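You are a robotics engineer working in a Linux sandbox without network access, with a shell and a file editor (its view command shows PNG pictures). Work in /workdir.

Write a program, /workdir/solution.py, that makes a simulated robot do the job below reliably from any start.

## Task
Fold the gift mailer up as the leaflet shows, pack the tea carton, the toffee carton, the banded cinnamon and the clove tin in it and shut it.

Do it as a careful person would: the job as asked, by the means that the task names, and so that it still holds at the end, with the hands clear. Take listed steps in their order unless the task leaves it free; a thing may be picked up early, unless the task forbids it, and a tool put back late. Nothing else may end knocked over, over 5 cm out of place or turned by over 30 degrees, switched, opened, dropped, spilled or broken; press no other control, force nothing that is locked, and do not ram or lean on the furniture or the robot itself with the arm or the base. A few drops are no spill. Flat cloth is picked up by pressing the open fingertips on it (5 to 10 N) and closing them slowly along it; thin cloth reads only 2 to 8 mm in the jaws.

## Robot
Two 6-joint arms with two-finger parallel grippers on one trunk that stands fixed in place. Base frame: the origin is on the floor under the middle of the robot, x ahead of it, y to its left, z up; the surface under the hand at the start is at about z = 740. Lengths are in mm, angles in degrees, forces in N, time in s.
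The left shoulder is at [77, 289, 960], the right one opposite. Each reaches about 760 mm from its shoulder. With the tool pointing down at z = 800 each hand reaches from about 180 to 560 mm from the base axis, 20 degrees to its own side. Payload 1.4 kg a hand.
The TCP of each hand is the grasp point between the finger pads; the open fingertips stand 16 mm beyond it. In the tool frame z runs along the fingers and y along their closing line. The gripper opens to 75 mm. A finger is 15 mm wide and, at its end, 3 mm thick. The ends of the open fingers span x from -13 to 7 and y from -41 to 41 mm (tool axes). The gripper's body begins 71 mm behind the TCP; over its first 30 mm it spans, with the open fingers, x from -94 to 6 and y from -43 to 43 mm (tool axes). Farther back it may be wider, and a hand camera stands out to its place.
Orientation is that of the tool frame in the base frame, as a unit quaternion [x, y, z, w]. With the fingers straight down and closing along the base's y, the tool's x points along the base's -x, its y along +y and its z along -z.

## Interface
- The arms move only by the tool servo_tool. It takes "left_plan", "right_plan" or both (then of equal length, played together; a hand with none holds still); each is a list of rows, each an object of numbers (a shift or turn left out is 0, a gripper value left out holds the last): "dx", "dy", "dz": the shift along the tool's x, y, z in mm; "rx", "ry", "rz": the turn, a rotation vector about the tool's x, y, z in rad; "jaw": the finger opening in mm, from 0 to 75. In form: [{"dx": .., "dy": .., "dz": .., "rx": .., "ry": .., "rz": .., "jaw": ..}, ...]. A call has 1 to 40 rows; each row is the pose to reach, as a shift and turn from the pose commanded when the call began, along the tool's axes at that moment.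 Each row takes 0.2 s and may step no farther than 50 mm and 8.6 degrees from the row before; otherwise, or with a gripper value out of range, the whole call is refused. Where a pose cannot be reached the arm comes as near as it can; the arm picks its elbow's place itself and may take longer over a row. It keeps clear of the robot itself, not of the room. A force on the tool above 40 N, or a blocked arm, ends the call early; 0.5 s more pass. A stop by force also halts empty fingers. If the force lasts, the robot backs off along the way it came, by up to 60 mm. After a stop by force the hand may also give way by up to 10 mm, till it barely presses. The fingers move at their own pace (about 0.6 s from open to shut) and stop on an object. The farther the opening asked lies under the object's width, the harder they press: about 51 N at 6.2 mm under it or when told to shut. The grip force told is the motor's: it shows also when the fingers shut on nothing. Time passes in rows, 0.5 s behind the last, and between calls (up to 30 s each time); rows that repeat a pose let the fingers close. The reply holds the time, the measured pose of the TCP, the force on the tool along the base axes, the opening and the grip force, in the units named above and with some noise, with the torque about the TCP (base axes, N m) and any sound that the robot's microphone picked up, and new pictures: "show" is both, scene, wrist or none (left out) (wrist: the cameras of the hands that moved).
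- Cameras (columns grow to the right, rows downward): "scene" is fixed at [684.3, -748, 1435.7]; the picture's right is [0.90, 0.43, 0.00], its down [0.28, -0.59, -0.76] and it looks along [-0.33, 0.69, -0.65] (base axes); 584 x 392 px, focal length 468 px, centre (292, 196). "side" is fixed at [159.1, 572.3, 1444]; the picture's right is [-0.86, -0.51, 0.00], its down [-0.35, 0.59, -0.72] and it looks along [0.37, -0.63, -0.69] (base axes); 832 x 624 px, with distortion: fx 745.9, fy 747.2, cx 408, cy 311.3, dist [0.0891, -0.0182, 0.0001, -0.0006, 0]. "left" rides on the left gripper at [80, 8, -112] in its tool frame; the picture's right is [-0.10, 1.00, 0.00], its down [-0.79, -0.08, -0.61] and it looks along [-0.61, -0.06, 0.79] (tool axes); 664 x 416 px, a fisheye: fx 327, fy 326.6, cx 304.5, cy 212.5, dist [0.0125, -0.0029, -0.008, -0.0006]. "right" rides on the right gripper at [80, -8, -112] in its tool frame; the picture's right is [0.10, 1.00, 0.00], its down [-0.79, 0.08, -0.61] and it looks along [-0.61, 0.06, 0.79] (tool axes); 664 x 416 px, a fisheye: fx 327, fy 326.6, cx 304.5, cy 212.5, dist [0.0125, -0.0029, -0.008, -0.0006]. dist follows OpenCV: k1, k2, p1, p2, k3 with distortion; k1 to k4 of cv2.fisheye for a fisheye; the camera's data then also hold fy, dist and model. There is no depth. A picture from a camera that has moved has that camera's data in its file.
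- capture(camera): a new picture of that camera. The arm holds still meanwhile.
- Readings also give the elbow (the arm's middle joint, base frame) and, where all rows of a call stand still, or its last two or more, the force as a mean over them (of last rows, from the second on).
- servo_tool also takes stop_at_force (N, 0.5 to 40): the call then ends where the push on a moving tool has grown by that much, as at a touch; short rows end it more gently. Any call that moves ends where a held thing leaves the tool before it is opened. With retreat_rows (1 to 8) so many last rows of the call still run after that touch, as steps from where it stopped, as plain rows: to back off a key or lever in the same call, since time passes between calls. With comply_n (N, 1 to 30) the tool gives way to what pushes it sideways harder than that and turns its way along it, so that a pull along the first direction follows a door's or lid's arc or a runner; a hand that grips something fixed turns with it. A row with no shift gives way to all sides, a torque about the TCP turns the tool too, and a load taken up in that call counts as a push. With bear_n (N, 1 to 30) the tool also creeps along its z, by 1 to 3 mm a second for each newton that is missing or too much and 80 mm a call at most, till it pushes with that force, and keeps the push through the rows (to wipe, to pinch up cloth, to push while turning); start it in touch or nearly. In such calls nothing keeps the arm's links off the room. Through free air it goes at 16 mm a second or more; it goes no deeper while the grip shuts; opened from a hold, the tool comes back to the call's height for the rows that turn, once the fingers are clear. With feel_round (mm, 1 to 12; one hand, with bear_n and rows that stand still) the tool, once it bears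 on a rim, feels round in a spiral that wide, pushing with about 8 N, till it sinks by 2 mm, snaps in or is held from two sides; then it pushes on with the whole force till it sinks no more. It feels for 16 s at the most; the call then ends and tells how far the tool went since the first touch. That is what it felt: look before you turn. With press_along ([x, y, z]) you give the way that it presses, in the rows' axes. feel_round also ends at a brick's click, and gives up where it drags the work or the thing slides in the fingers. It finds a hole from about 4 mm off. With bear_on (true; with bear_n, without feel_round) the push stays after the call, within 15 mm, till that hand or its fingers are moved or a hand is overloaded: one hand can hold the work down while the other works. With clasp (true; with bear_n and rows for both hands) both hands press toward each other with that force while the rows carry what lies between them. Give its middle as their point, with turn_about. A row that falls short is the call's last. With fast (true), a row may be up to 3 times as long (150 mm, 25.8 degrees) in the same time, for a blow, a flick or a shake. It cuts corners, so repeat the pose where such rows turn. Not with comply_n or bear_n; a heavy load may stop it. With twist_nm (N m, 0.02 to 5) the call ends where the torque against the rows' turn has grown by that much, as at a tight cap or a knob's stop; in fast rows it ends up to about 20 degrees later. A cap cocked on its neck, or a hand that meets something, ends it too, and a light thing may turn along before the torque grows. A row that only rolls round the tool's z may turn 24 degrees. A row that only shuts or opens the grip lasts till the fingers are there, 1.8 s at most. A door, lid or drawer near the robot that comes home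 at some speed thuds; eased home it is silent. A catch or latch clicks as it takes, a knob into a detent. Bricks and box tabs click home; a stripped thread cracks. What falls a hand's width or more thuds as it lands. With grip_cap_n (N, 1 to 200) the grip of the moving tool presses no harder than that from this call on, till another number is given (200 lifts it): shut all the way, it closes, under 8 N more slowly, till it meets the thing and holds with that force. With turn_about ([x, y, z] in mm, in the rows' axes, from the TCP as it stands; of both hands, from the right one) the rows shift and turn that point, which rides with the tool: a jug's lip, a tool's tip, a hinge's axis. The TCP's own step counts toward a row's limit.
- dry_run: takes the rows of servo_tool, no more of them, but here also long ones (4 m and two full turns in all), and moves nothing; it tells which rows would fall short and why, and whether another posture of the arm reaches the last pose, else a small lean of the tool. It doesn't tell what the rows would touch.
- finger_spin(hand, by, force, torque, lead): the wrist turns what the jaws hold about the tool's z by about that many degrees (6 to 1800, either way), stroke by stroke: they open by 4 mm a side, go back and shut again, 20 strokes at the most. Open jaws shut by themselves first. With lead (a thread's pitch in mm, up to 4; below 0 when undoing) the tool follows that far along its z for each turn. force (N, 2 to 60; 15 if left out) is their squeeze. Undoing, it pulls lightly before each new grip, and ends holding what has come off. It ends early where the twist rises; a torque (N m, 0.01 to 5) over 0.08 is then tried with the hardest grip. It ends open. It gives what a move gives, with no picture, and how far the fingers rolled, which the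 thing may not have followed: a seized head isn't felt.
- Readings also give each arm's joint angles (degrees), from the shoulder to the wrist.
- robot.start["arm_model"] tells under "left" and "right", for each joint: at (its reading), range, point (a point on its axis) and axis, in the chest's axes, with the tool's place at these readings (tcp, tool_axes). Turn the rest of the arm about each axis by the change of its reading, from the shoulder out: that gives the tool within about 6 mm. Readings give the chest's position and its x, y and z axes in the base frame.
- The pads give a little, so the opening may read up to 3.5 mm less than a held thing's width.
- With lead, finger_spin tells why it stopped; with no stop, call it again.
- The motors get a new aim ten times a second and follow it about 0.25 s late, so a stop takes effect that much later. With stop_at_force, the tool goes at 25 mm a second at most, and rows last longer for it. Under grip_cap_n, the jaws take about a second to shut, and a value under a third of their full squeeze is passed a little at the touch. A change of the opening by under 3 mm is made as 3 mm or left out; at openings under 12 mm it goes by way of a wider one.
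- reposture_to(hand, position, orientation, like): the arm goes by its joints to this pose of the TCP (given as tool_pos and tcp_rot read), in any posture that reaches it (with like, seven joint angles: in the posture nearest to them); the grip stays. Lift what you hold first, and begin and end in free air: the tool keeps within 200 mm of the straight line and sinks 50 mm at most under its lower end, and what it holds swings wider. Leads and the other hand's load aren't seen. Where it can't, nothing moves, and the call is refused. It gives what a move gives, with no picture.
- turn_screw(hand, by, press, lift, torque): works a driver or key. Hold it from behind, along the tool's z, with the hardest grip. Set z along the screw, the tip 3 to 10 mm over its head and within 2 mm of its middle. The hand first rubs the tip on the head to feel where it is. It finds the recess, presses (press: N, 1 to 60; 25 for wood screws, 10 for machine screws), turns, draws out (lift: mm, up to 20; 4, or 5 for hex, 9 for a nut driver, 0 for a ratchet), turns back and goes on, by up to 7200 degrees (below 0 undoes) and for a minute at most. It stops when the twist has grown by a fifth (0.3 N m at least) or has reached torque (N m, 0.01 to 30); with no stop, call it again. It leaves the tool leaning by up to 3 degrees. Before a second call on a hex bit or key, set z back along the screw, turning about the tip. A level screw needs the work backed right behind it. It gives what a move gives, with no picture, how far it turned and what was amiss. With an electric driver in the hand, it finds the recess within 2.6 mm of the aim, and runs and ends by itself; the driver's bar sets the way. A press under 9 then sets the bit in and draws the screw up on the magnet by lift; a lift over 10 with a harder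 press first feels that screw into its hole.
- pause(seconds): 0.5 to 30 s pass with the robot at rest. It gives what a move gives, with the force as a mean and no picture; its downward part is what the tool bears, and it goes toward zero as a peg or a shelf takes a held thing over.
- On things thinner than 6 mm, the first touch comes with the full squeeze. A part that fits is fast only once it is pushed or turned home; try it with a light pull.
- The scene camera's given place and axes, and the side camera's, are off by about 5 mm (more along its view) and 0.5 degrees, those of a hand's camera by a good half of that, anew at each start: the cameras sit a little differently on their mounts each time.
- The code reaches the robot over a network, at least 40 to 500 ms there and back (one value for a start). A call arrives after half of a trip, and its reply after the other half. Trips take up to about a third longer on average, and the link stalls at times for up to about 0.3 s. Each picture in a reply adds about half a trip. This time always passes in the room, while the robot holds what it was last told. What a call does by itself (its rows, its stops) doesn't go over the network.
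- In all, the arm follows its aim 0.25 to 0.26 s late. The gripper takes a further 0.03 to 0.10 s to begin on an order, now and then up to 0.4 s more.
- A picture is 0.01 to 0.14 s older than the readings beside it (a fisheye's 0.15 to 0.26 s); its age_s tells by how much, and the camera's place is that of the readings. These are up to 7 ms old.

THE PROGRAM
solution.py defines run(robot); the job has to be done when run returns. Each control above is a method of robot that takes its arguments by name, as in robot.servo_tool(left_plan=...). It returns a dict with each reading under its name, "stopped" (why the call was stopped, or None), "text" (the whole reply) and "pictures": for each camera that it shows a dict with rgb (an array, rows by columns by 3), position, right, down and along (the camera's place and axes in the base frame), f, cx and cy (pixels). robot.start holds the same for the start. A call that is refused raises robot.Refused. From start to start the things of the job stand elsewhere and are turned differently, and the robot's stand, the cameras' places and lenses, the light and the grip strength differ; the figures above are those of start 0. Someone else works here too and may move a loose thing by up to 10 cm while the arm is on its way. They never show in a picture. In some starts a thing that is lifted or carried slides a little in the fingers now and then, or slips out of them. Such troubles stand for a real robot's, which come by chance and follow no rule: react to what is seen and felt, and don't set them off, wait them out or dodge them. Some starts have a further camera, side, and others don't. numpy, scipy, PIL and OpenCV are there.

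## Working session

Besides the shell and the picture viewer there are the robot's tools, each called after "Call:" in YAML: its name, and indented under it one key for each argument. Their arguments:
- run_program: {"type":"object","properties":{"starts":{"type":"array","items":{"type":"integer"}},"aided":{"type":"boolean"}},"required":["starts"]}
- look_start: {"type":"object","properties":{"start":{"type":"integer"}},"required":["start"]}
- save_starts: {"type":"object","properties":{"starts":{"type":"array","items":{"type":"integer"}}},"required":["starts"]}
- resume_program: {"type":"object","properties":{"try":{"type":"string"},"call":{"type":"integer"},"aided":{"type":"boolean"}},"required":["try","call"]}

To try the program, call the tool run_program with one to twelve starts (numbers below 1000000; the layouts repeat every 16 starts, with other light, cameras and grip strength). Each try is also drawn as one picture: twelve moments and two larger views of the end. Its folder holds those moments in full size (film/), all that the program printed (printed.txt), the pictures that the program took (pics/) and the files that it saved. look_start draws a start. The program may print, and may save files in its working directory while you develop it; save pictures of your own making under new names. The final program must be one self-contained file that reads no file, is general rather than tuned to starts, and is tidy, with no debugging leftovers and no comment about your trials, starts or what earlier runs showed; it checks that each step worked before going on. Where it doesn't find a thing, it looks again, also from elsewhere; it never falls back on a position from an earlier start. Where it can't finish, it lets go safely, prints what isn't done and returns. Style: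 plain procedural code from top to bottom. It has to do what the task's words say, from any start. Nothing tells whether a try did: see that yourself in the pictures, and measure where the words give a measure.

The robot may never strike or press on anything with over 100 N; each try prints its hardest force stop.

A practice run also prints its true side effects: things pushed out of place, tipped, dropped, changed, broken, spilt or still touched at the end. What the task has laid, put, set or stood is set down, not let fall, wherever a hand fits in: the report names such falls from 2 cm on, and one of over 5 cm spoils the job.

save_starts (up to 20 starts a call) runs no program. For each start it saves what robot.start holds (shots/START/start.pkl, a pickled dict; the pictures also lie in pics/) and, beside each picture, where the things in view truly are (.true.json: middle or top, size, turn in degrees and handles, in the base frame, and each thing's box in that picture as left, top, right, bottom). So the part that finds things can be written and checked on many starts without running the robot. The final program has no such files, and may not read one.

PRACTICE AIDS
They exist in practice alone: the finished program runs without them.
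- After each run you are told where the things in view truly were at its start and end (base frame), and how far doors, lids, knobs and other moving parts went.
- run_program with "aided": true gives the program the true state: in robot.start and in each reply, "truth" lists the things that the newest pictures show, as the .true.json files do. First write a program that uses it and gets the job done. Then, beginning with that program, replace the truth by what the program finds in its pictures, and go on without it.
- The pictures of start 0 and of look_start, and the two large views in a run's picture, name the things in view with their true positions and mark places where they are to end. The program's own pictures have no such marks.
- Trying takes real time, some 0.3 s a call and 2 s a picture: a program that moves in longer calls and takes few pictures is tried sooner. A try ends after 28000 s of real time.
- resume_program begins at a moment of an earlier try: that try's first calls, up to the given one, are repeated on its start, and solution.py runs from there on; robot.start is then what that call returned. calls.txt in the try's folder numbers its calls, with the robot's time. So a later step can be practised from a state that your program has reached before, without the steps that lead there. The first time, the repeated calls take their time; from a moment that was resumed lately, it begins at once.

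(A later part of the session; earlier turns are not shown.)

```bash
cd /workdir && cat parts/30_move.py parts/50_fold.py
```

```text
# ------------------------------------------------------------------ moving
# The joints are soft, so a push is made by commanding each joint as much
# beyond its place as its spring needs to give the torque.

STIFFNESS = np.radians([80, 80, 80, 10, 10, 10.0])
FRICTION = np.array([0.3, 0.85, 0.5, 0.55, 0.35, 0.45]) + BACKLASH
TIP = np.array([-1.5, 0, 16])
NO_FORCE = np.zeros(3)
sounds = set()


class Trouble(Exception):
    """A step could not be done as planned."""


def note_readings(reply):
    sounds.update(re.findall(r"\w+", " ".join(re.findall(r"heard:(.*)", reply["text"]))))
    for hand, arm in arms.items():
        if hand + "_joint angles" in reply:
            arm["read"] = np.delete(np.array(reply[hand + "_joint angles"], float), 2)
        if hand + "_grip_width" in reply:
            arm["width"] = reply[hand + "_grip_width"]


def rest_where_read(hand):
    arm = arms[hand]
    arm.update(sent=arm["read"], planned=arm["read"], way=np.zeros(6), force=NO_FORCE,
               torque=np.zeros(6))


def aim(along, camera_side):
    """Tool axes with the fingers along one way and the hand's camera toward another."""
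    z = unit(along)
    x = unit(camera_side - z * dot(camera_side, z))
    return np.c_[x, np.cross(z, x), z]


def where(hand, point=TIP, which="read"):
    """The place of a point of the tool, and the tool's axes."""
    arm = arms[hand]
    joints = arm[which] - (arm["way"] * BACKLASH if which == "read" else 0)
    position, rot = true_tool(hand, joints, belief["values"])[:2]
    return position + rot @ point, rot


def solve(hand, place, rot, point=TIP):
    """The joint readings that bring a point of the tool to a place, and the room left."""
    goal = position = place - rot @ point
    asked = rot
    for _ in range(3):
        got, got_rot = true_tool(hand, inverse(hand, position, asked)[0], belief["values"])[:2]
        position, asked = position + goal - got, rot @ got_rot.T @ asked
    return inverse(hand, position, asked)


def reach(hand, place, rot, point=TIP):
    """The joints for a pose; at the end of the arm's range the fingers point a little outward."""
    axis = unit(np.cross(rot[:, 2], (place - forward(hand, JOINT_ZERO)[2][0]) * (1, 1, 0)))
    for pitch in range(0, 31, 2):
        joints, room = solve(hand, place, turn(axis, pitch) @ rot, point)
        if room > 3:
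            return joints
    raise Trouble(f"the {hand} hand cannot reach {np.round(place)}")


def command(hand, joints, force=NO_FORCE, point=TIP):
    """What to send so that the arm rests at these joints and pushes with this force."""
    arm = arms[hand]
    position, rot, pivots, axes = forward(hand, joints)
    torque = np.cross(axes, position + rot @ point - pivots) @ force / 1000
    way = np.clip(arm["way"] + (joints - arm["planned"]) / 0.1, -1, 1)
    arm.update(planned=joints, way=way, force=force, torque=torque)
    return np.clip(joints + way * FRICTION + torque / STIFFNESS, JOINT_LOW + 0.5, JOINT_HIGH - 0.5)


def path(hand, *stops, point=TIP, step=25):
    """Commands for straight moves through stops of (place, axes) or (place, axes, force)."""
    legs = []
    place, rot = where(hand, point, "planned")
    force = arms[hand]["force"]
    for stop in stops:
        goal, goal_rot, goal_force = (*stop, NO_FORCE)[:3]
        swing = Rotation.from_matrix(goal_rot @ rot.T).as_rotvec()
        count = 1 + int(max(np.linalg.norm(goal - place) / step, np.linalg.norm(swing) / 0.09,
                            np.linalg.norm(goal_force - force) / 2.5))
        for part in np.arange(1, count + 1) / count:
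            joints = reach(hand, place + (goal - place) * part,
                           Rotation.from_rotvec(swing * part).as_matrix() @ rot, point)
            legs.append((joints, force + (goal_force - force) * part))
        place, rot, force = goal, goal_rot, goal_force
    return [command(hand, joints, force, point) for joints, force in legs]


def swing_path(hand, joints):
    """Commands that take the arm by its joints to another posture."""
    start = arms[hand]["planned"]
    count = 1 + int(np.abs(joints - start).max() / 6)
    return [command(hand, start + (joints - start) * part)
            for part in np.arange(1, count + 1) / count]


def gap(hand, start, end):
    """The shift and turn between two commands, along the tool's axes at the first."""
    (a, a_rot), (b, b_rot) = forward(hand, start)[:2], forward(hand, end)[:2]
    return np.r_[a_rot.T @ (b - a), Rotation.from_matrix(a_rot.T @ b_rot).as_rotvec()]


def short_rows(plans):
    """The hands' commands side by side, with rows put in between where a step is too long."""
    rows = [{hand: arms[hand]["sent"] for hand in plans}]
    for number in range(max(len(plan) for plan in plans.values())):
        last = rows[-1]
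        row = {hand: plan[min(number, len(plan) - 1)] for hand, plan in plans.items()}
        gaps = np.array([gap(hand, last[hand], row[hand]) for hand in plans])
        parts = 1 + int(max(np.linalg.norm(gaps[:, :3], axis=1).max() / 42,
                            np.linalg.norm(gaps[:, 3:], axis=1).max() / 0.135))
        rows += [{hand: last[hand] + (row[hand] - last[hand]) * (part + 1) / parts
                  for hand in plans} for part in range(parts)]
    return rows[1:]


def send(robot, plans, jaws=None, settle=1, patience=4, **options):
    """Play the hands' commands together.

    Card that yields between the fingers reads as a thing lost from them. That stop slackens
    both arms, so they take up their commands again, as many times as patience allows.
    """
    moving, rows = list(plans), short_rows(plans)
    rows += rows[-1:] * settle
    for hand, jaw in (jaws or {}).items():
        arms[hand]["jaw"] = jaw
    while rows:
        calls = {hand + "_plan": [
            dict(zip(("dx", "dy", "dz", "rx", "ry", "rz"),
                     gap(hand, arms[hand]["sent"], row[hand]).tolist()), jaw=float(arms[hand]["jaw"]))
            for row in rows[:40]] for hand in rows[0]}
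        reply = robot.servo_tool(**calls, **options)
        note_readings(reply)
        stop = re.search(r"row (\d+) \((\w+) hand\)(.*left the tool)?", reply["stopped"] or "")
        if stop and patience and (stop[3] or stop[2] not in moving):
            patience -= 1
            rest = rows[min(int(stop[1]), 40, len(rows)) - 1:]
            plans = {hand: [row.get(hand, arm["sent"]) for row in rest] for hand, arm in arms.items()}
            for hand, arm in arms.items():
                arm["sent"] = arm["read"]
                plans[hand][:1] = np.linspace(arm["read"], plans[hand][0], 6)[1:]
            rows = short_rows(plans)
        elif reply["stopped"] or "short" in reply["text"]:
            for hand in arms if reply["stopped"] else rows[0]:
                rest_where_read(hand)
            raise Trouble(f"a move ended early ({reply['stopped'] or 'out of reach'})")
        else:
            for hand, joints in rows[:40][-1].items():
                arms[hand]["sent"] = joints
            rows = rows[40:]


def move(robot, hand, *stops, point=TIP, step=25, jaw=None, **options):
    jaws = None if jaw is None else {hand: jaw}
    send(robot, {hand: path(hand, *stops, point=point, step=step)}, jaws, **options)


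def follow(robot, hand, stops, point=TIP, most=8):
    """Go through stops of (place, axes, force, opening), making up for each lag by more force."""
    extra = NO_FORCE
    for place, rot, force, jaw in stops:
        move(robot, hand, (place, rot, force + extra), point=point, step=12, jaw=jaw)
        position, rot, pivots, axes = forward(hand, arms[hand]["read"])
        lever = np.cross(axes, position + rot @ point - pivots)
        give = lever.T @ (lever / STIFFNESS[:, None]) * np.radians(1) / 1000
        extra = extra + 0.7 * np.linalg.solve(give, place - where(hand, point)[0])
        extra *= min(1, most / np.linalg.norm(extra))


def set_jaws(robot, hand, jaw, cap=200):
    send(robot, {hand: [arms[hand]["sent"]] * 5}, {hand: jaw}, grip_cap_n=cap)
    return arms[hand]["width"]


def at(x, y, z):
    """A place in the mailer's axes, z counted from the table."""
    return np.r_[belief["values"][:2], TABLE] + toward(x, y, z)


def toward(x, y, z):
    return turn(Z, belief["values"][2]) @ (x, y, z)


def on(panel, point, angles=None):
    """Where a point of the flat blank is now, or would be with some creases at other angles."""
    values = belief["values"].copy()
    for crease, angle in (angles or {}).items():
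        values[CREASE[crease]] = angle
    rots, shifts = panel_frames(values)
    return rots[NAMES.index(panel)] @ point + shifts[NAMES.index(panel)]


def tool(along, camera_side):
    """Tool axes from two ways in the mailer's axes."""
    return aim(toward(*along), toward(*camera_side))


def fingertip(rot, way, jaw):
    """The tip, in the tool's axes, of the finger that stands farther along a way."""
    return TIP + Y * np.sign(rot[:, 1] @ way) * (jaw / 2 + 1.2)


def photograph(robot, name):
    reply = robot.capture(camera=name)
    note_readings(reply)
    return take_view(name, reply["pictures"][name])


def look(robot, *names, reaches=(12, 6, 4, 3, 3)):
    views = [photograph(robot, name) for name in names]
    for name in set(names) & set(SIDE):
        assume(PLAY[name], 0, JOINT_PLAY)
    fit_views(views, reaches)
    return views


# ----------------------------------------------------------------- folding

DWELL = 10


def hold_down(robot, hand, place, rot, force, jaw):
    move(robot, hand, (place + 60 * Z, rot), (place + 12 * Z, rot), jaw=jaw, step=35)
    move(robot, hand, (place, rot), (place, rot, -force * Z), step=8)


def lift_off(robot, hand, height=60, jaw=None):
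    place, rot = where(hand, which="planned")
    move(robot, hand, (place, rot), (place + height * Z, rot), jaw=jaw)


def peel(robot, hand, panel, edge, rot, angle, squeeze, bear, gap):
    """Raise a flat panel: one finger bears behind its crease, the other rolls its edge up."""
    out = toward(*PANELS[panel][1])
    hinge = np.cross(out, Z)
    rot = turn(hinge, -2) @ rot
    move(robot, hand, (on(panel, edge) - (37.5 - gap) * out + 25 * Z, rot), jaw=75, step=35, settle=2)
    look(robot, hand)
    place = on(panel, edge) - (37.5 - gap) * out
    move(robot, hand, (place, rot), (place, rot, -12 * Z), step=10)
    point = fingertip(rot, -out, 75)
    place, rot = where(hand, point)
    press = -bear * Z
    move(robot, hand, (place, rot, press), (place, turn(hinge, -1) @ rot, press), point=point)
    width = set_jaws(robot, hand, 50, cap=squeeze)
    point = fingertip(rot, -out, width)
    place, rot = where(hand, point)
    stops = [(place, turn(hinge, part) @ rot, press) for part in np.linspace(0, angle, 16)]
    move(robot, hand, *stops, point=point)
    place, rot = stops[-1][:2]
    set_jaws(robot, hand, 75)
    move(robot, hand, (place, rot), (place + 15 * Z + 5 * out, rot), (place + 70 * Z, turn(hinge, -angle) @ rot),
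         point=point)
    return width


def against(crease, panel, spot, angle, rot, moment):
    """A stop that holds a crease at an angle by a spot of a panel, against a moment in N mm."""
    place = on(panel, spot, {crease: angle})
    way = on(panel, spot, {crease: angle + 1}) - place
    return place, rot, way * np.radians(moment) / dot(way, way)


def steps(first, last, step=9):
    return np.linspace(first, last, 2 + int(abs(last - first) / step))


def rest_after(angle):
    """Where a crease springs back to from its farthest fold."""
    return 0.55 * angle - 4


def fold_front(robot):
    """Grip the front wall, tip the base up by it to crease the back wall, then overfold it."""
    hold_down(robot, "left", at(83, 60, CARD), tool((-0.05, -0.4, -1), (0, 1, 0)), 14, 0)

    def grip(angle, tip=0):
        hinge, axis = at(56.5, 0, CARD / 2), toward(0, 1, 0)
        place = on("front", (-91, -40, 0), {"front": angle})
        return (hinge + turn(axis, tip) @ (place - hinge),
                turn(axis, angle + tip - 90) @ tool((0, 0.8, -1), (0, -1, 0)))

    place, rot = grip(60)
    move(robot, "right", (place + toward(-22, 0, 50), rot), (place + toward(-22, 0, 0), rot),
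         (place, rot), jaw=75, step=15)
    width = set_jaws(robot, "right", 0, cap=30)
    tips = [grip(60 - 0.45 * tip, tip) for tip in np.linspace(0, 75, 11)]
    move(robot, "right", *tips, *tips[:4:-1])
    lift_off(robot, "left", 130)
    move(robot, "right", *tips[4::-1])
    hold_down(robot, "left", at(36, 60, CARD), tool((0.03, -0.55, -1), (0, 1, 0)), 17, 0)
    doubt(PLACE, (8, 8, 3))
    assume(CREASE["front"], 57, 5)
    assume(CREASE["back"], 23, 6)
    look(robot, "left", "right")
    move(robot, "right", *[(*grip(angle), -3 * Z) for angle in steps(60, 128, 7)], grip(128))
    rot = grip(128)[1]
    set_jaws(robot, "right", 20)
    point = fingertip(rot, toward(-1, 0, 0), 20)

    def stop(angle, moment):
        return against("front", "front", (-103, -40, -3), angle, rot, moment)

    place = stop(146, 0)[0]
    move(robot, "right", stop(126, 240), stop(136, 280), (place, rot, toward(3, 0, -8)),
         (place, rot, toward(5.5, 0, -18)), point=point, step=5)
    robot.pause(seconds=DWELL)
    peek(robot,'right','front max')
    move(robot, "right", *[stop(angle, 0) for angle in steps(142, 125)], point=point, step=12)
    stops = [(stop(angle, 0)[0], grip(angle)[1]) for angle in steps(120, 80)]
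    move(robot, "right", *stops, point=point, jaw=35)
    lift_off(robot, "right", 70)
    return width


def between(value, table):
    """Read off a table of {value: point} by straight lines."""
    return np.array([np.interp(value, list(table), column) for column in zip(*table.values())])


def fold_back(robot):
    """Sweep the lid up from behind: first with the base held, then on with a side wall held."""
    def stop(angle, moment):
        along = between(angle, {20: (0.5, 0.75, -0.45), 45: (0.25, 0.88, -0.4),
                                75: (-0.1, 0.95, -0.28), 100: (-0.2, 0.85, -0.45),
                                135: (0, 0.75, -0.65)})
        spot = between(angle, {20: (250, -88, -7), 70: (242, -85, -7), 85: (205, -85, -9),
                               110: (136, -85, -13), 146: (131, -85, -15)})
        return against("back", "back", spot, angle, tool(along, (-1, 0, 0)), moment)

    point, start = TIP - 27 * Z, belief["values"][CREASE["back"]] - 4
    place, rot, _ = stop(start, 0)
    move(robot, "right", (at(30, -200, 130), rot), (place - 60 * rot[:, 2] + toward(-20, -30, 15), rot),
         (place - 45 * rot[:, 2], rot), (place, rot), point=point, jaw=0)
    move(robot, "right", *[stop(angle, 220) for angle in steps(start, 70)], point=point, step=15)
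    robot.pause(seconds=3)
    move(robot, "right", *[stop(angle, 0) for angle in steps(65, 30)], point=point)
    lift_off(robot, "left", 90)
    hold_down(robot, "left", at(0, 205, CARD), tool((0, -0.7, -1), (0, 1, 0)), 20, 75)
    move(robot, "right", *[stop(angle, 220) for angle in steps(30, 105, 5)], point=point, step=15)
    place, rot, _ = stop(146, 0)
    move(robot, "right", *[stop(angle, 220) for angle in steps(105, 146, 3)],
         (place, rot, toward(-4.5, 0, -13.5)), point=point, step=15)
    robot.pause(seconds=DWELL)
    peek(robot, "scene",'back max')
    place, rot, _ = stop(72, 0)
    move(robot, "right", *[stop(angle, 0) for angle in steps(142, 72, 6)],
         (place + toward(-10, -70, 10), stop(30, 0)[1]), point=point)
    return stop


def hold_side(robot, hand):
    """Bear on a side that lies flat; two fingertips, set apart, also keep it from turning."""
    side = SIDE[hand]
    hold_down(robot, hand, at(-4, 153 * side, CARD), tool((0, -0.5 * side, -1), (0, side, 0)), 18, 45)


def hold_front(robot, hand):
    """Grip the front wall, set it upright and bear down on it."""
    side = SIDE[hand]
    rot = tool((0, -side, -1), (0, side, 0))
    wall, place = on("front", (-101, 48 * side, 0)), at(-56.5, 48 * side, 44)
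    move(robot, hand, (wall + toward(0, 60 * side, 85), rot), jaw=45, step=35)
    move(robot, hand, (wall, rot), step=20, settle=2)
    width = set_jaws(robot, hand, 0, cap=35)
    move(robot, hand, (place, rot), settle=2)
    move(robot, hand, (place, rot, -13 * Z))
    return width


def let_go(robot, hand, jaw, back=80):
    """Take the push off, open the fingers and draw them back."""
    place, rot = where(hand)
    move(robot, hand, (place, rot), settle=2)
    set_jaws(robot, hand, jaw)
    move(robot, hand, (place + 10 * Z - back * rot[:, 2], rot))


def stand_by(robot, hand):
    """Take a hand out to its own side, where its camera sees the whole mailer."""
    side = SIDE[hand]
    move(robot, hand, (at(-30, 205 * side, 215), tool((0.15, -0.75 * side, -0.65), (-1, 0, 0))),
         jaw=75, step=35, settle=3)


def ear_tool(hand, wall, angle):
    poses = {"front": {0: (0.45, -0.58, -0.8, -0.3, 1, 0), 90: (0.15, -0.7, -0.7, -0.25, 1, 0),
                       150: (0.05, -0.65, -0.72, -0.15, 1, 0)},
             "back": {10: (-0.1, -0.75, -0.65, -1, 0, 0), 50: (0.3, -0.72, -0.65, -1, 0, 0),
                      90: (0.8, -0.65, -0.65, -1, 0, 0), 150: (1, -0.6, -0.68, -1, 0, 0)}}[wall]
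    return tool(*between(angle, poses).reshape(2, 3) * (1, SIDE[hand], 1))


def fold_ear(robot, hand, wall):
    """Push an ear round, low down so that its wall stays put, and hold it there to set."""
    side, ear, end = SIDE[hand], f"{hand} {wall} ear", 1 if wall == "back" else -1

    def stop(angle, moment):
        return against(ear, ear, (79 * end, 136 * side, -5), angle, ear_tool(hand, wall, angle),
                       moment)

    start = belief["values"][CREASE[ear]]
    place, rot, _ = stop(start - 32, 0)
    move(robot, hand, (place + toward(0, 75 * side, 75), rot),
         (place + toward(0, 20 * side, 15), rot), jaw=0, step=35)
    move(robot, hand, (place, rot), *[stop(angle, 65) for angle in steps(start, 152, 8)], step=10)
    robot.pause(seconds=DWELL)

    rot = stop(120, 0)[1]
    stops = [(stop(angle, 0)[0], rot) for angle in steps(135, 80, 15)]
    move(robot, hand, *stops, (stops[-1][0] + toward(-10, 65 * side, 60), rot))


def stand_lid_up(robot, hand):
    """Push the back wall upright by the tuck flap; its crease's friction then keeps it there."""
    side = SIDE[hand]
    rot = tool((0.15, -0.8 * side, -0.6), (-1, 0, 0))

    def stop(angle, moment):
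        return against("back", "back", (262, 68 * side, -9), angle, rot, moment)

    start = belief["values"][CREASE["back"]] - 7
    place = stop(start, 0)[0]
    move(robot, hand, (at(20, 175 * side, 250), rot), (place - 75 * rot[:, 2], rot), (place, rot),
         jaw=0, step=35)
    move(robot, hand, *[stop(angle, 90) for angle in steps(start, 93, 3)], step=12)
    place = stop(83, 0)[0]
    move(robot, hand, (place, rot), (place - 75 * rot[:, 2], rot), (at(0, 175 * side, 250), rot))


def side_tool(hand, lean, pitch=0.55):
    """Fingers that close across a side wall, leaning out from the mailer by so many degrees."""
    return turn(toward(SIDE[hand], 0, 0), -lean) @ tool((pitch, 0, -1), (-1, 0, 0))


def roll_side(robot, hand):
    """Lift a side upright and roll its end over the ears.

    The upper finger draws away from the creases as it pushes, so that both of them bend.
    """
    side, corner = SIDE[hand], np.array([4, 0, 16])

    def stop(outer, top, inner, lever, force, lean=55, jaw=56):
        angles = {f"{hand} outer": outer, f"{hand} top": top, f"{hand} inner": inner}
        place = on(f"{hand} inner", (0, (173 + lever) * side, -2), angles)
        way, rot = np.radians(outer + top + inner + 65), side_tool(hand, lean)
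        return (place + rot[:, 1] * np.sign(rot[:, 1] @ toward(0, side, 0)) * jaw / 2, rot,
                force * toward(0, side * np.cos(way), np.sin(way)), jaw)

    rot = side_tool(hand, 55)
    move(robot, hand, (at(0, 255 * side, 90), rot), (at(0, 250 * side, 22), rot), point=corner,
         jaw=0, step=35)
    lifts = [stop(outer, 4, 31, 40 - 0.38 * outer, 1, jaw=0)[:3] for outer in steps(0, 58, 15)]
    move(robot, hand, (at(0, 245 * side, 5), rot), (at(0, 215 * side, 5), rot), *lifts,
         point=corner, step=10)
    for jaw in (20, 40, 56):
        move(robot, hand, stop(58, 4, 31, 17, 0.6, jaw=jaw)[:3], point=corner, jaw=jaw, settle=0)
    follow(robot, hand, [
        stop(75, 4, 33, 16, 1.2), stop(90, 6, 38, 16, 2.5), stop(90, 12, 48, 18, 4, 52),
        stop(90, 25, 50, 21, 4, 45), stop(90, 42, 50, 24, 3.7, 36), stop(90, 60, 50, 28, 3.3, 25),
        stop(88, 76, 50, 33, 3, 12), stop(86, 84, 54, 40, 2.7, 3, 50)], corner)
    move(robot, hand, (at(5, 85 * side, 20), side_tool(hand, 0), -2 * Z), point=corner, jaw=38)


def seat_tabs(robot, hand):
    """Squeeze a rolled side shut, and press its tabs into their slots with the palm."""
    side, palm, rot = SIDE[hand], np.array([5, 0, -71]), side_tool(hand, 0, 1.1)
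    place, inward = at(-32, 99 * side, 71), toward(0, -side, 0)
    move(robot, hand, (place + 12 * inward, rot, -Z), point=palm, jaw=33, step=12)
    sounds.clear()
    for force in (14, 18, 22):
        move(robot, hand, (place, rot, inward), point=palm, jaw=0, grip_cap_n=21 + force, settle=7)
        move(robot, hand, (place, rot, inward - force * Z), point=palm)
        set_jaws(robot, hand, 9)
        set_jaws(robot, hand, 14)
        if "click" in sounds:
            break
    move(robot, hand, (place, rot), (place + 30 * Z, side_tool(hand, 0)), point=palm, jaw=25)
    return "click" in sounds
```

```bash
cd /workdir && cat parts/70_shut.py D.py F.py V.py; cat /tmp/t7.py; cat runs/021_start4/solution.py; cat show.py last.sh
```

```text
# ---------------------------------------------------------------- shutting

def fold_wing(robot, hand, angle=160):
    """Draw a wing round with one finger, then squeeze it against the lid to set."""
    side, wing = SIDE[hand], hand + " wing"
    rot = tool((0, -side, -0.58), (0, 0, -1))
    point = fingertip(rot, toward(-1, 0, 0), 56)

    def stop(angle, moment):
        return against(wing, wing, (176, 131 * side, -3), angle, rot, moment)

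    start = belief["values"][CREASE[wing]]
    place = stop(start - 28, 0)[0]
    move(robot, hand, (place + toward(0, 55 * side, 30), rot), (place, rot), point=point, jaw=56, step=35)
    move(robot, hand, *[stop(part, 90) for part in steps(start, 125, 8)], point=point, step=10)
    peek(robot,'scene','125')
    jaw = 3 + 38 * np.tan(np.radians(180 - angle))
    middle = on("lid", (176, 55 * side, jaw / 2 - CARD / 2))
    move(robot, hand, (middle, rot), jaw=jaw, grip_cap_n=200, settle=3)
    robot.pause(seconds=DWELL)
    peek(robot,'scene','max')
    move(robot, hand, (stop(135, 0)[0], rot), point=fingertip(rot, toward(-1, 0, 0), 36), jaw=36)
    move(robot, hand, *[stop(part, 0) for part in steps(125, 85, 10)],
         (stop(85, 0)[0] + toward(0, 80 * side, 30), rot), point=point, jaw=56)


def crease_tuck(robot):
    """Grip the tuck flap and turn it as far as the wrist goes."""
    def grip(angle):
        return (on("tuck", (266, -40, 0), {"tuck": angle}),
                turn(toward(0, -1, 0), angle) @ tool((0, 0.55, -1), (0, -1, 0)))

    place, rot = grip(0)
    move(robot, "right", (at(0, -170, 285), rot), (place - 60 * rot[:, 2], rot), (place, rot), jaw=50,
         step=30)
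    width = set_jaws(robot, "right", 0, cap=30)
    move(robot, "right", *[grip(angle) for angle in steps(0, 78, 6)])
    robot.pause(seconds=DWELL / 2)
    move(robot, "right", *[grip(angle) for angle in steps(78, 45, 6)])
    let_go(robot, "right", 30, 60)
    return width


def shut_lid(robot):
    """Press the tuck flap down, carry it in between the fingertips and press the lid home."""
    def stop(lid, tuck, force, ahead, jaw):
        rot = turn(toward(0, -1, 0), 4 + 0.58 * lid) @ tool((0, 0.45, -1), (0, -1, 0))
        near = on("tuck", (274, -25, -2), {"lid": lid, "tuck": tuck})
        return (near - rot @ (fingertip(rot, toward(-1, 0, 0), jaw) - TIP), rot,
                toward(ahead, 0, -force), jaw)

    start = belief["values"][CREASE["tuck"]]
    place, rot = stop(0, start, 0, 0, 75)[:2]
    move(robot, "right", (place + toward(-15, -30, 45), rot), (place + 8 * Z, rot), jaw=75, step=25)
    sts=[stop(7, 65, 2.5, 0.9, 75), stop(7, 85, 4.5, 1.6, 75), stop(7, 105, 5, 1.7, 66),
               stop(8, 122, 5, 1.7, 52), stop(10, 132, 5, 1, 38)]
    follow(robot,"right",sts,most=3)
    follow(robot,"right",[stop(lid,132,4.5,0,38) for lid in (18,28,38,48,58,67,74,74)],most=5)
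    peek(robot,'scene','in')
    rot = tool((0.1, -0.95, -1), (0, 1, 0))

    def press(lid, force):
        return on("lid", (205, 58, -2), {"lid": lid}), rot, -force * Z

    move(robot, "left", (press(62, 0)[0] + toward(10, 60, 70), rot), press(58, 0), jaw=0, step=30)
    move(robot, "left", press(74, 3.5), step=8)
    peek(robot,'scene','held')
    let_go(robot, "right", 52)
    peek(robot,'scene','free')
    move(robot, "left", *[press(lid, 5) for lid in steps(74, 90, 5)], step=10)
    peek(robot,'scene','90')
    move(robot, "left", press(90, 15), settle=3)
    peek(robot,'scene','pressed')
    lift_off(robot, "left", 70)
    stand_by(robot,'right');stand_by(robot,'left')
# dev harness: wraps the robot, logs, checks clearances, saves state
import glob,pickle,signal,time,os
for _f in sorted(glob.glob('/workdir/parts/[0-8]*.py')):exec(compile(open(_f).read(),_f,'exec'))
from scipy.ndimage import distance_transform_edt
from scipy.spatial import cKDTree
np.set_printoptions(precision=1,suppress=True,linewidth=200)
LOG=open('log.txt','w');T={};N={'calls':0,'pics':0,'clock':0}
def say(*a):print(*a,file=LOG,flush=True)
ALIAS={'front':'front wall','back':'back wall','tuck':'tuck flap','outer':'outer wall','top':'wall top','inner':'inner wall','wing':'lid wing'}
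def tname(n):return 'gift mailer '+' '.join(n.split()[:-1]+[ALIAS.get(n.split()[-1],n.split()[-1])])
def short(n):return n if ' ' not in n else ''.join(w[0] for w in n.split())
def truth(est=False):
    if 'gift mailer' not in T:return 'est '+str(belief['values'][:3])+' '.join(f"{short(n)}={belief['values'][i]:.0f}" for n,i in CREASE.items() if abs(belief['values'][i])>1.5)
    m=T['gift mailer'];v=belief['values']
    s=f"[{m['centre'][0]:.0f} {m['centre'][1]:.0f} {wrap(m['yaw']+90):.0f}"+(f" t{m['tilt']}" if m['tilt'] else '')+']'+(str(v[:3]) if est else '')
    b=T.get(tname('back'))
    for n in('left back ear','right back ear'):
        t=T.get(tname(n))
        if t and t['n']==N['calls'] and not(b and b['n']==N['calls']) and t['centre'][2]>745:
            p=turn(Z,-wrap(m['yaw']+90))@(np.array(t['centre'])-m['centre']);o=(np.sin(np.radians(t['now']))*26);c=np.array([56.5-p[0],p[2]])
            b=T[tname('back')]=dict(n=N['calls'],now=wrap(180-np.degrees(np.arctan2(c[1],c[0])+np.arctan2(o,30.5))))
    for n,i in CREASE.items():
        t=T.get(tname(n))
        if t and (abs(t['now'])>1.5 or est and abs(v[i])>1.5):s+=f" {short(n)}={t['now']:.0f}"+('' if t['n']==N['calls'] else '?')+(f"/{v[i]:.0f}" if est else '')
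    return s
def local(p):return turn(Z,-belief['values'][2])@(p-at(0,0,0))
def push(h,pt=TIP):
    a=arms[h];p,R,ps,ax=forward(h,a['read']);J=np.cross(ax,p+R@pt-ps)/1000;w=1/(FRICTION*STIFFNESS)
    return turn(Z,-belief['values'][2])@np.linalg.lstsq(J*w[:,None],(a['sent']-a['read']-.7*a['way']*FRICTION)*STIFFNESS*w,rcond=None)[0]
def rep(tag,h=None,pt=TIP):
    say(tag,*([h[0],local(where(h,pt)[0]),'F',push(h,pt),'w',arms[h]['width']] if h else []),truth())
DIST=[distance_transform_edt(np.pad(BLANK[::2,::2]!=k,100,constant_values=True)).astype(np.float32) for k in range(len(NAMES))]
def cloud(h,q,jaw):
    P=[]
    for d in np.arange(0,88,7.):
        x0=np.interp(d,[0,56,66,87],[-8,-55,-85,-94]);t=np.interp(d,[0,25,76,87],[2.5,5,24,5])
        for x in np.linspace(x0,6,int((6-x0)/10)+2):
            P+=[(x,s*(jaw/2+y),16-d,0,d>20) for s in(1,-1) for y in(0,t)]
    P+=[(x,y,z,0,2) for x in np.linspace(-94,6,9) for y in np.linspace(-43,43,8) for z in(-71,-101)]
    P+=[(-44,0,z,33,2) for z in(-110,-130,-150,-170)]+[(90,8*SIDE[h],-122,22,3)]+[(x,0,-135,7,3) for x in(0,20,40,60)]+[(x,y,-106,4,2) for x in(-60,-44,-28) for y in(-47,47)]
    P=np.array(P,float);p,R,ps,ax,_=true_tool(h,q,belief['values']);W=np.c_[p+P[:,:3]@R.T,P[:,3:]]
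    for a,b,r in((5,3,36),(3,2,32)):W=np.r_[W,[np.r_[ps[a]+(ps[b]-ps[a])*t,r,4] for t in np.linspace(0,1,5 if a==5 else 9)]]
    f=unit(np.cross(ax[3],ps[4]-ps[3]))*SIDE[h]*-1*(1 if h=='right' else -1)
    f=f*np.sign(f@forward(h,np.r_[q[:4],90,0])[1][:,0])*-1
    for t in(45,65,85):
        for a in range(0,360,45):W=np.r_[W,[np.r_[ps[4]+f*t+26*(np.cos(a/57.3)*ax[3]+np.sin(a/57.3)*np.cross(f,ax[3])),5,5]]]
    return W
PART=['tip','finger','body','cam','arm','motor']
def clearance(h,q,jaw,values=None):
    W=cloud(h,q,jaw);W=W[W[:,4]>0];rots,sh=panel_frames(belief['values'] if values is None else values);out=[]
    for k,n in enumerate(NAMES):
        f=(W[:,:3]-sh[k])@rots[k];c=np.clip(np.round(f[:,:2]+400),0,799).astype(int)
        d=np.hypot(DIST[k][c[:,1],c[:,0]],f[:,2])-W[:,3]-1.4;i=d.argmin();out.append((d[i],PART[int(W[i,4])],n))
    d=W[:,2]-W[:,3]-TABLE;i=d.argmin();out.append((d[i],PART[int(W[i,4])],'table'))
    d=np.hypot(np.maximum(W[:,0]-130,0),np.maximum(np.abs(W[:,2]-878)-15,0))-W[:,3];i=d.argmin();out.append((d[i],PART[int(W[i,4])],'plate'))
    return out
def apart(ql,qr):
    a,b=cloud('left',ql,arms['left']['jaw']),cloud('right',qr,arms['right']['jaw'])
    return (np.linalg.norm(a[:,None,:3]-b[None,:,:3],axis=2)-a[:,None,3]-b[None,:,3]).min()
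class Wrap:
    def __init__(s,r):s.r=r;s.start=r.start;s.Refused=r.Refused;s.note(r.start)
    def note(s,r):
        N['clock']=r.get('clock',N['clock'])
        for t in r.get('truth',[]):T[t['name']]=dict(t,n=N['calls'])
        return r
    def __getattr__(s,k):
        def f(**kw):
            r=getattr(s.r,k)(**kw);N['calls']+=1
            big={h[0]:(r[h+'_force'],np.round(arms[h]['force']).tolist()) for h in SIDE if h+'_force' in r and np.linalg.norm(r[h+'_force'])>N.get('big',32)}
            if big:say('      force',k[:5],big)
            if 'left the tool' in (r['stopped'] or ''):say('   (lost)')
            elif r['stopped'] or 'short' in r['text']:say('!!',k,r['stopped'],' | '.join(l for l in r['text'].split('\n') if not l.startswith(('left_','right_','chest','clock')))[:500])
            for l in r['text'].split('\n'):
                if 'sound' in l or 'click' in l or 'heard' in l:say('   ~~',l[:200])
            if r['stopped'] and 'left the tool' not in r['stopped']:
                for h in SIDE:
                    if h+'_joint angles' in r:
                        q=np.delete(np.array(r[h+'_joint angles'],float),2);p,R=true_tool(h,q,belief['values'])[:2];say('   at',h,local(p+R@TIP),'q',q,'F',r[h+'_force'],[(round(c[0]),)+c[1:] for c in sorted(clearance(h,q,arms[h]['width']))[:3]])
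            return s.note(r)
        return f
def begin(robot,state=None,limit=900):
    signal.alarm(limit)
    if state:
        st=pickle.load(open(state if state[0]=='/' else glob.glob(f'/workdir/runs/{state}.pkl')[0],'rb'))
        arms.update(st[0]);belief.update(st[1]);T.update(st[2]);N.update(st[3])
        if len(st)>4 and 'room' in globals():room.update(st[4])
    robot=Wrap(robot)
    if not state:
        start_belief()
        for h in SIDE:arms[h]=dict(jaw=75.)
        note_readings(robot.start)
        for h in SIDE:rest_where_read(h)
    return robot
def save(name):
    pickle.dump((arms,belief,T,N,globals().get('room',{})),open(name+'.pkl','wb'));say('SAVED',name,'call',N['calls'],'t',N['clock'],truth(True))
def overlay(view,reach=3):
    v=belief['values'];cam=true_camera(view,v);im=(255*(view['rgb'][...,::-1]/255.)**.8).astype(np.uint8).copy()
    pn,p,a,fr=visible_edges(v,cam[0])
    for q in project(view,cam,p):cv2.circle(im,tuple(np.int32(q*4+.5)),2,(0,0,255),-1,shift=2)
    pn,p,a,ms,ns,sc=match_edges(view,v,reach)
    for q,m in zip(project(view,cam,p),ms*sc):cv2.circle(im,tuple(np.int32(q*4+.5)),3,(0,255,0) if abs(m)<1.2 else (0,255,255),-1,shift=2)
    return im
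_fit=fit_views
def fit_views(views,*a,**k):
    st=pickle.dumps((belief,arms,T));r=_fit(views,*a,**k)
    for v in views:
        if 'id' not in v:
            N['pics']+=1;v['id']=N['pics']
            pickle.dump(({k:w for k,w in v.items() if k not in('hue','light','card','table')},st),open(f"v{v['id']:03d}.pk",'wb'))
        cv2.imwrite(f"o{v['id']:03d}_{v['name']}.jpg",overlay(v))
    say('  fit',[f"{v['id']}{v['name'][:2]}" for v in views],r[0],round(r[1],2),truth(True));return r
def from_truth():
    m=T['gift mailer'];assume(PLACE,[*m['centre'][:2],wrap(m['yaw']+90)],np.array([3,3,1]))

_move=move
def move(robot,hand,*a,**k):
    _move(robot,hand,*a,**k)
    if N.get('verbose',1):rep('   mv '+str(local(a[-1][0])),hand,k.get('point',TIP))
def jd(h):
    a=arms[h];say('      dq',h[0],np.round(a['sent']-a['read']-.7*a['way']*FRICTION,2),'tau',np.round(100*(a['sent']-a['read']-.7*a['way']*FRICTION)*STIFFNESS),'q',a['read'])

def peek(robot,cam,tag=''):
    v=photograph(robot,cam);rep(tag,cam if cam in SIDE else None);return v
def tell(*names):
    for n,i in CREASE.items():
        t=T.get(tname(n))
        if t and t['n']>=N['calls']-3 and (not names or n in names or short(n) in names):assume(i,t['now'],2.)

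def dbg(robot,h,tag,out):
    if not N.get('dbg'):return
    photograph(robot,h);R=where(h)[1]
    say(tag,'in',local(where(h,fingertip(h,R,-out))[0]),'out',local(where(h,fingertip(h,R,out))[0]),'w',arms[h]['width'],'F',push(h),truth())
# offline kinematic stand-in for the robot: logs reach and clearances
import sys,os;sys.path.insert(0,'/workdir');os.chdir('/tmp')
import D
from D import *
D.LOG=sys.stdout
REC=[];N['verbose']=0
_cmd=D.command
def command(hand,joints,force=NO_FORCE,point=TIP):
    c=_cmd(hand,joints,force,point);PL[c.tobytes()]=joints;return c
PL={};D.command=command
def send(robot,plans,jaws=None,settle=1,**o):
    n=max(map(len,plans.values()))
    for i in range(n):
        for h,p in plans.items():
            a=arms[h];c=p[min(i,len(p)-1)];a['sent']=c;a['read']=PL.get(c.tobytes(),a['read']);a['jaw']=(jaws or {}).get(h,a['jaw']);a['width']=a['jaw'] if 'grip_cap_n' not in o or o['grip_cap_n']>100 else robot.width(h,a['jaw'])
        for h in plans:
            q=arms[h]['read'];r=np.minimum(q-JOINT_LOW,JOINT_HIGH-q);rs=np.minimum(arms[h]['sent']-JOINT_LOW,JOINT_HIGH-arms[h]['sent'])
            REC.append((h,r.min(),r.argmin()+1,robot.clear and clearance(h,q,arms[h]['width'])[:-1]+[clearance(h,arms[h]['sent'],75)[-1]],robot.clear and min(apart(arms['left']['read'],arms['right']['read']),apart(arms['left']['sent'],arms['right']['sent']))))
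    robot.rows+=n+settle;robot.calls+=1
D.send=send
def look(robot,*names,**k):robot.pics+=len(names);return []
D.look=look;D.photograph=lambda *a:None
class Fake:
    def __init__(s,x,y,yaw,clear=True,**cr):
        s.rows=s.calls=s.pics=0;s.clear=clear;start_belief();belief['values'][:3]=x,y,yaw;REC.clear()
        for n,a in cr.items():
            for k in CREASE:
                if short(k)==n:belief['values'][CREASE[k]]=a
        for h,g in SIDE.items():
            q=inverse(h,np.array([300,280*g,950.]),TOOL_DOWN)[0];arms[h]=dict(jaw=75.,width=75.,read=q);rest_where_read(h)
    def width(s,h,j):return 66 if j==50 else max(j,2.5)
def report(tag,skip=(),lim=12):
    for h in SIDE:
        R=[r for r in REC if r[0]==h]
        if not R:continue
        m=min(R,key=lambda r:r[1]);s=f'{tag} {h[0]} n={len(R)} room {m[1]:.0f}(J{m[2]})'
        if R[0][3]:
            s+=f' apart {min(r[4] for r in R):.0f}'
            for k in range(len(R[0][3])):
                i=min(range(len(R)),key=lambda i:R[i][3][k][0]);d,p,n=R[i][3][k]
                if d<(45 if n=='plate' else lim) and short(n) not in skip:s+=f' | {short(n)} {p} {d:.0f}@{i}'
        print(s)
    REC.clear()

def cr(**k):
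    for n,a in k.items():
        for c in CREASE:
            if short(c)==n:belief['values'][CREASE[c]]=a

D.rep=lambda *a:None
def near(h,stop,pt=TIP,jaw=0,n=4):
    q=solve(h,*stop[:2],pt)[0];return ' '.join(f'{short(c[2])}:{c[1]}{c[0]:.0f}' for c in sorted(clearance(h,q,jaw))[:n])

D.peek=lambda *a:None
Fake.pause=lambda s,seconds:None
def rate(h,place,rot,pt=TIP,jaw=0,skip=(),values=None,other=True,cap=25):
    q,room=solve(h,place,rot,pt)
    if room<4:return -99,'room'
    c=[(d-(25 if n=="plate" else 0),p,n) for d,p,n in clearance(h,q,jaw,values) if short(n) not in skip and not(n=="table" and p=="finger" and d>5)]
    c.append((room*2,'room','room'))
    if other:
        o=arms[OTHER[h]]['read'];j=arms[h]['jaw'];arms[h]['jaw']=jaw;c.append((apart(*((q,o) if h=='left' else (o,q)))-10,'arm','arm'));arms[h]['jaw']=j
    m=min(c);return m[0],f'{short(m[2])}:{m[1]}'
def scan(h,place,alongs,cams,n=5,**k):
    R=[(*rate(h,place,tool(a,c),**k),a,c) for a in alongs for c in cams]
    for r in sorted(R,key=lambda r:-r[0])[:n]:print('   ',round(r[0]),r[1],np.round(r[2],2).tolist(),np.round(r[3],2).tolist())
def vals(**k):
    v=belief['values'].copy()
    for n,a in k.items():
        for c in CREASE:
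            if short(c)==n:v[CREASE[c]]=a
    return v
# offline re-fit of saved views
import sys,os;sys.path.insert(0,'/workdir');os.chdir('/tmp')
import D
from D import *
D.LOG=sys.stdout
def load(run,*ids):
    V=[]
    for i in ids:
        v,st=pickle.load(open(glob.glob(f'/workdir/runs/{run}*/v{i:03d}.pk')[0],'rb'));b,a,t=pickle.loads(st)
        if not V:belief.update(b);arms.update(a);T.update(t);N['calls']=max([x['n'] for x in t.values()]+[0])
        w=take_view(v['name'],v);w.update({k:v[k] for k in('read','joints','id') if k in v});V.append(w)
    return V
def sheet(V,cols=2):
    ims=[cv2.resize(overlay(v),(664,416)) if v['name'] not in SIDE else overlay(v) for v in V]
    while len(ims)%cols:ims.append(ims[0]*0)
    cv2.imwrite('/tmp/g.png',np.vstack([np.hstack(ims[i:i+cols]) for i in range(0,len(ims),cols)]))
import sys;sys.path.insert(0,'/workdir')
from F import *
D.follow=lambda robot,hand,stops,point=TIP,most=0:[D.move(robot,hand,s[:3],point=point,jaw=s[3],step=12) for s in stops]
box=dict(front=90,back=89,lfe=90,rfe=90,lbe=90,rbe=90,li=90,lt=90,lo=90,ri=90,rt=90,ro=90,lw=94,rw=94)
for x,yaw in ((375,-5),(400,6)):
  r=Fake(x,0,yaw,**box)
  stand_by(r,'left');stand_by(r,'right');hold_front(r,'left');REC.clear()
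  crease_tuck(r);report('crease',skip=('tuck',),lim=15);cr(tuck=44);stand_by(r,'right');let_go(r,'left',45);stand_by(r,'left');report('wd',lim=15)
  shut_lid(r);report('shut',skip=('tuck','lid','lw','rw'),lim=15)
import sys; sys.path.insert(0,'/workdir')
from D import *
def run(robot):
    robot=begin(robot,limit=600);from_truth()
    Rh={h:aim(toward(.35,-.25*s,-1),toward(-1,.5*s,0)) for h,s in SIDE.items()}
    V={h:[take_view(h,robot.start['pictures'][h])] for h in SIDE}
    for k,(u,v,z) in enumerate([(-20,140,130),(0,140,40)]):
        send(robot,{h:path(h,(at(u,v*s,z),Rh[h]),step=40) for h,s in SIDE.items()})
        for w in look(robot,'left','right',reaches=(40,30,20,12,6,4,3,3)):V[w['name']].append(w)
    say([(fit_fingertips(V[h]),belief['values'][MOUNT[h]]) for h in SIDE])
    P={h:at(0,140*s,3) for h,s in SIDE.items()}
    F=12;mu=.45
    send(robot,{h:path(h,(P[h]+10*Z,Rh[h]),step=20) for h in SIDE},dict(left=0,right=0))
    send(robot,{h:path(h,(P[h],Rh[h]),(P[h],Rh[h],-F*Z),step=10) for h in SIDE});rep('dn','left');rep('dn','right')
    Q={h:P[h]-80*X for h in SIDE}
    send(robot,{h:path(h,(P[h],Rh[h],F*(-mu*X-Z)),(Q[h],Rh[h],F*(-mu*X-Z)),step=8) for h in SIDE})
    send(robot,{h:path(h,(Q[h],Rh[h]),(Q[h]+30*Z,Rh[h]),(Q[h]+130*Z,Rh[h])) for h in SIDE},dict(left=75,right=75))
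    from_truth();look(robot,'left','right');save('a')
    move(robot,'left',(at(0,200,130),Rh['left']))
    w=peel(robot,'right','front',(-119.2,-45,0),tool((0,.45,-1),(0,-1,0)),44);rep(('peeled',w),'right')
    doubt(PLACE,(8,8,3));assume(CREASE['front'],19,6);look(robot,'right');save('b')
    w=break_back_crease(robot);rep(('tipped',w),'right');lift_off(robot,'left',100,75)
    doubt(PLACE,(8,8,3));assume(CREASE['front'],28,6);assume(CREASE['back'],28,10);look(robot,'right','left','scene');save('c')
import sys,glob,cv2,numpy as np
# usage: show.py RUN(or -1) cols name...   names: pics ids or film ids (f03)
d=sorted(glob.glob('/workdir/runs/*'))[int(sys.argv[1])] if sys.argv[1][0]=='-' else glob.glob(f'/workdir/runs/{sys.argv[1]}*')[0]
cols=int(sys.argv[2]);fs=[]
allp=sorted(glob.glob(d+'/pics/*.png'))
for n in sys.argv[3:]:
    if n[0]=='f':fs+=sorted(glob.glob(d+f'/film/{n[1:]}*.png'))
    elif n[0]=='L':fs+=allp[-int(n[1:]):]
    elif n[0]=='D':fs+=sorted(glob.glob(d+f'/{n[1:]}*.jpg'))
    else:fs+=sorted(glob.glob(d+f'/pics/{n}*.png'))
W=min(664,1992//cols);H=W*416//664;ims=[]
for f in fs:
    im=cv2.imread(f);k=min(W/im.shape[1],H/im.shape[0]);im=cv2.resize(im,None,fx=k,fy=k,interpolation=cv2.INTER_AREA);im=(255*(im/255.)**.8).astype(np.uint8)
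    c=np.zeros((H,W,3),np.uint8);c[:im.shape[0],:im.shape[1]]=im[:H,:W];cv2.putText(c,f.split('/')[-1][:-4],(3,14),0,.5,(0,255,255),1);ims.append(c)
while len(ims)%cols:ims.append(ims[0]*0)
cv2.imwrite('/tmp/g.png',np.vstack([np.hstack(ims[i:i+cols]) for i in range(0,len(ims),cols)]))
#!/bin/bash
d=$(ls -d /workdir/runs/* | tail -1); echo $d; tail -${1:-40} $d/log.txt | sed -E 's/ (lfe|lbe|rfe|rbe|lo|ro|lt|rt|li|ri|front|back)=(8[789]|9[012])\??(\/(8[789]|9[012]))?\b\??//g'; date
```

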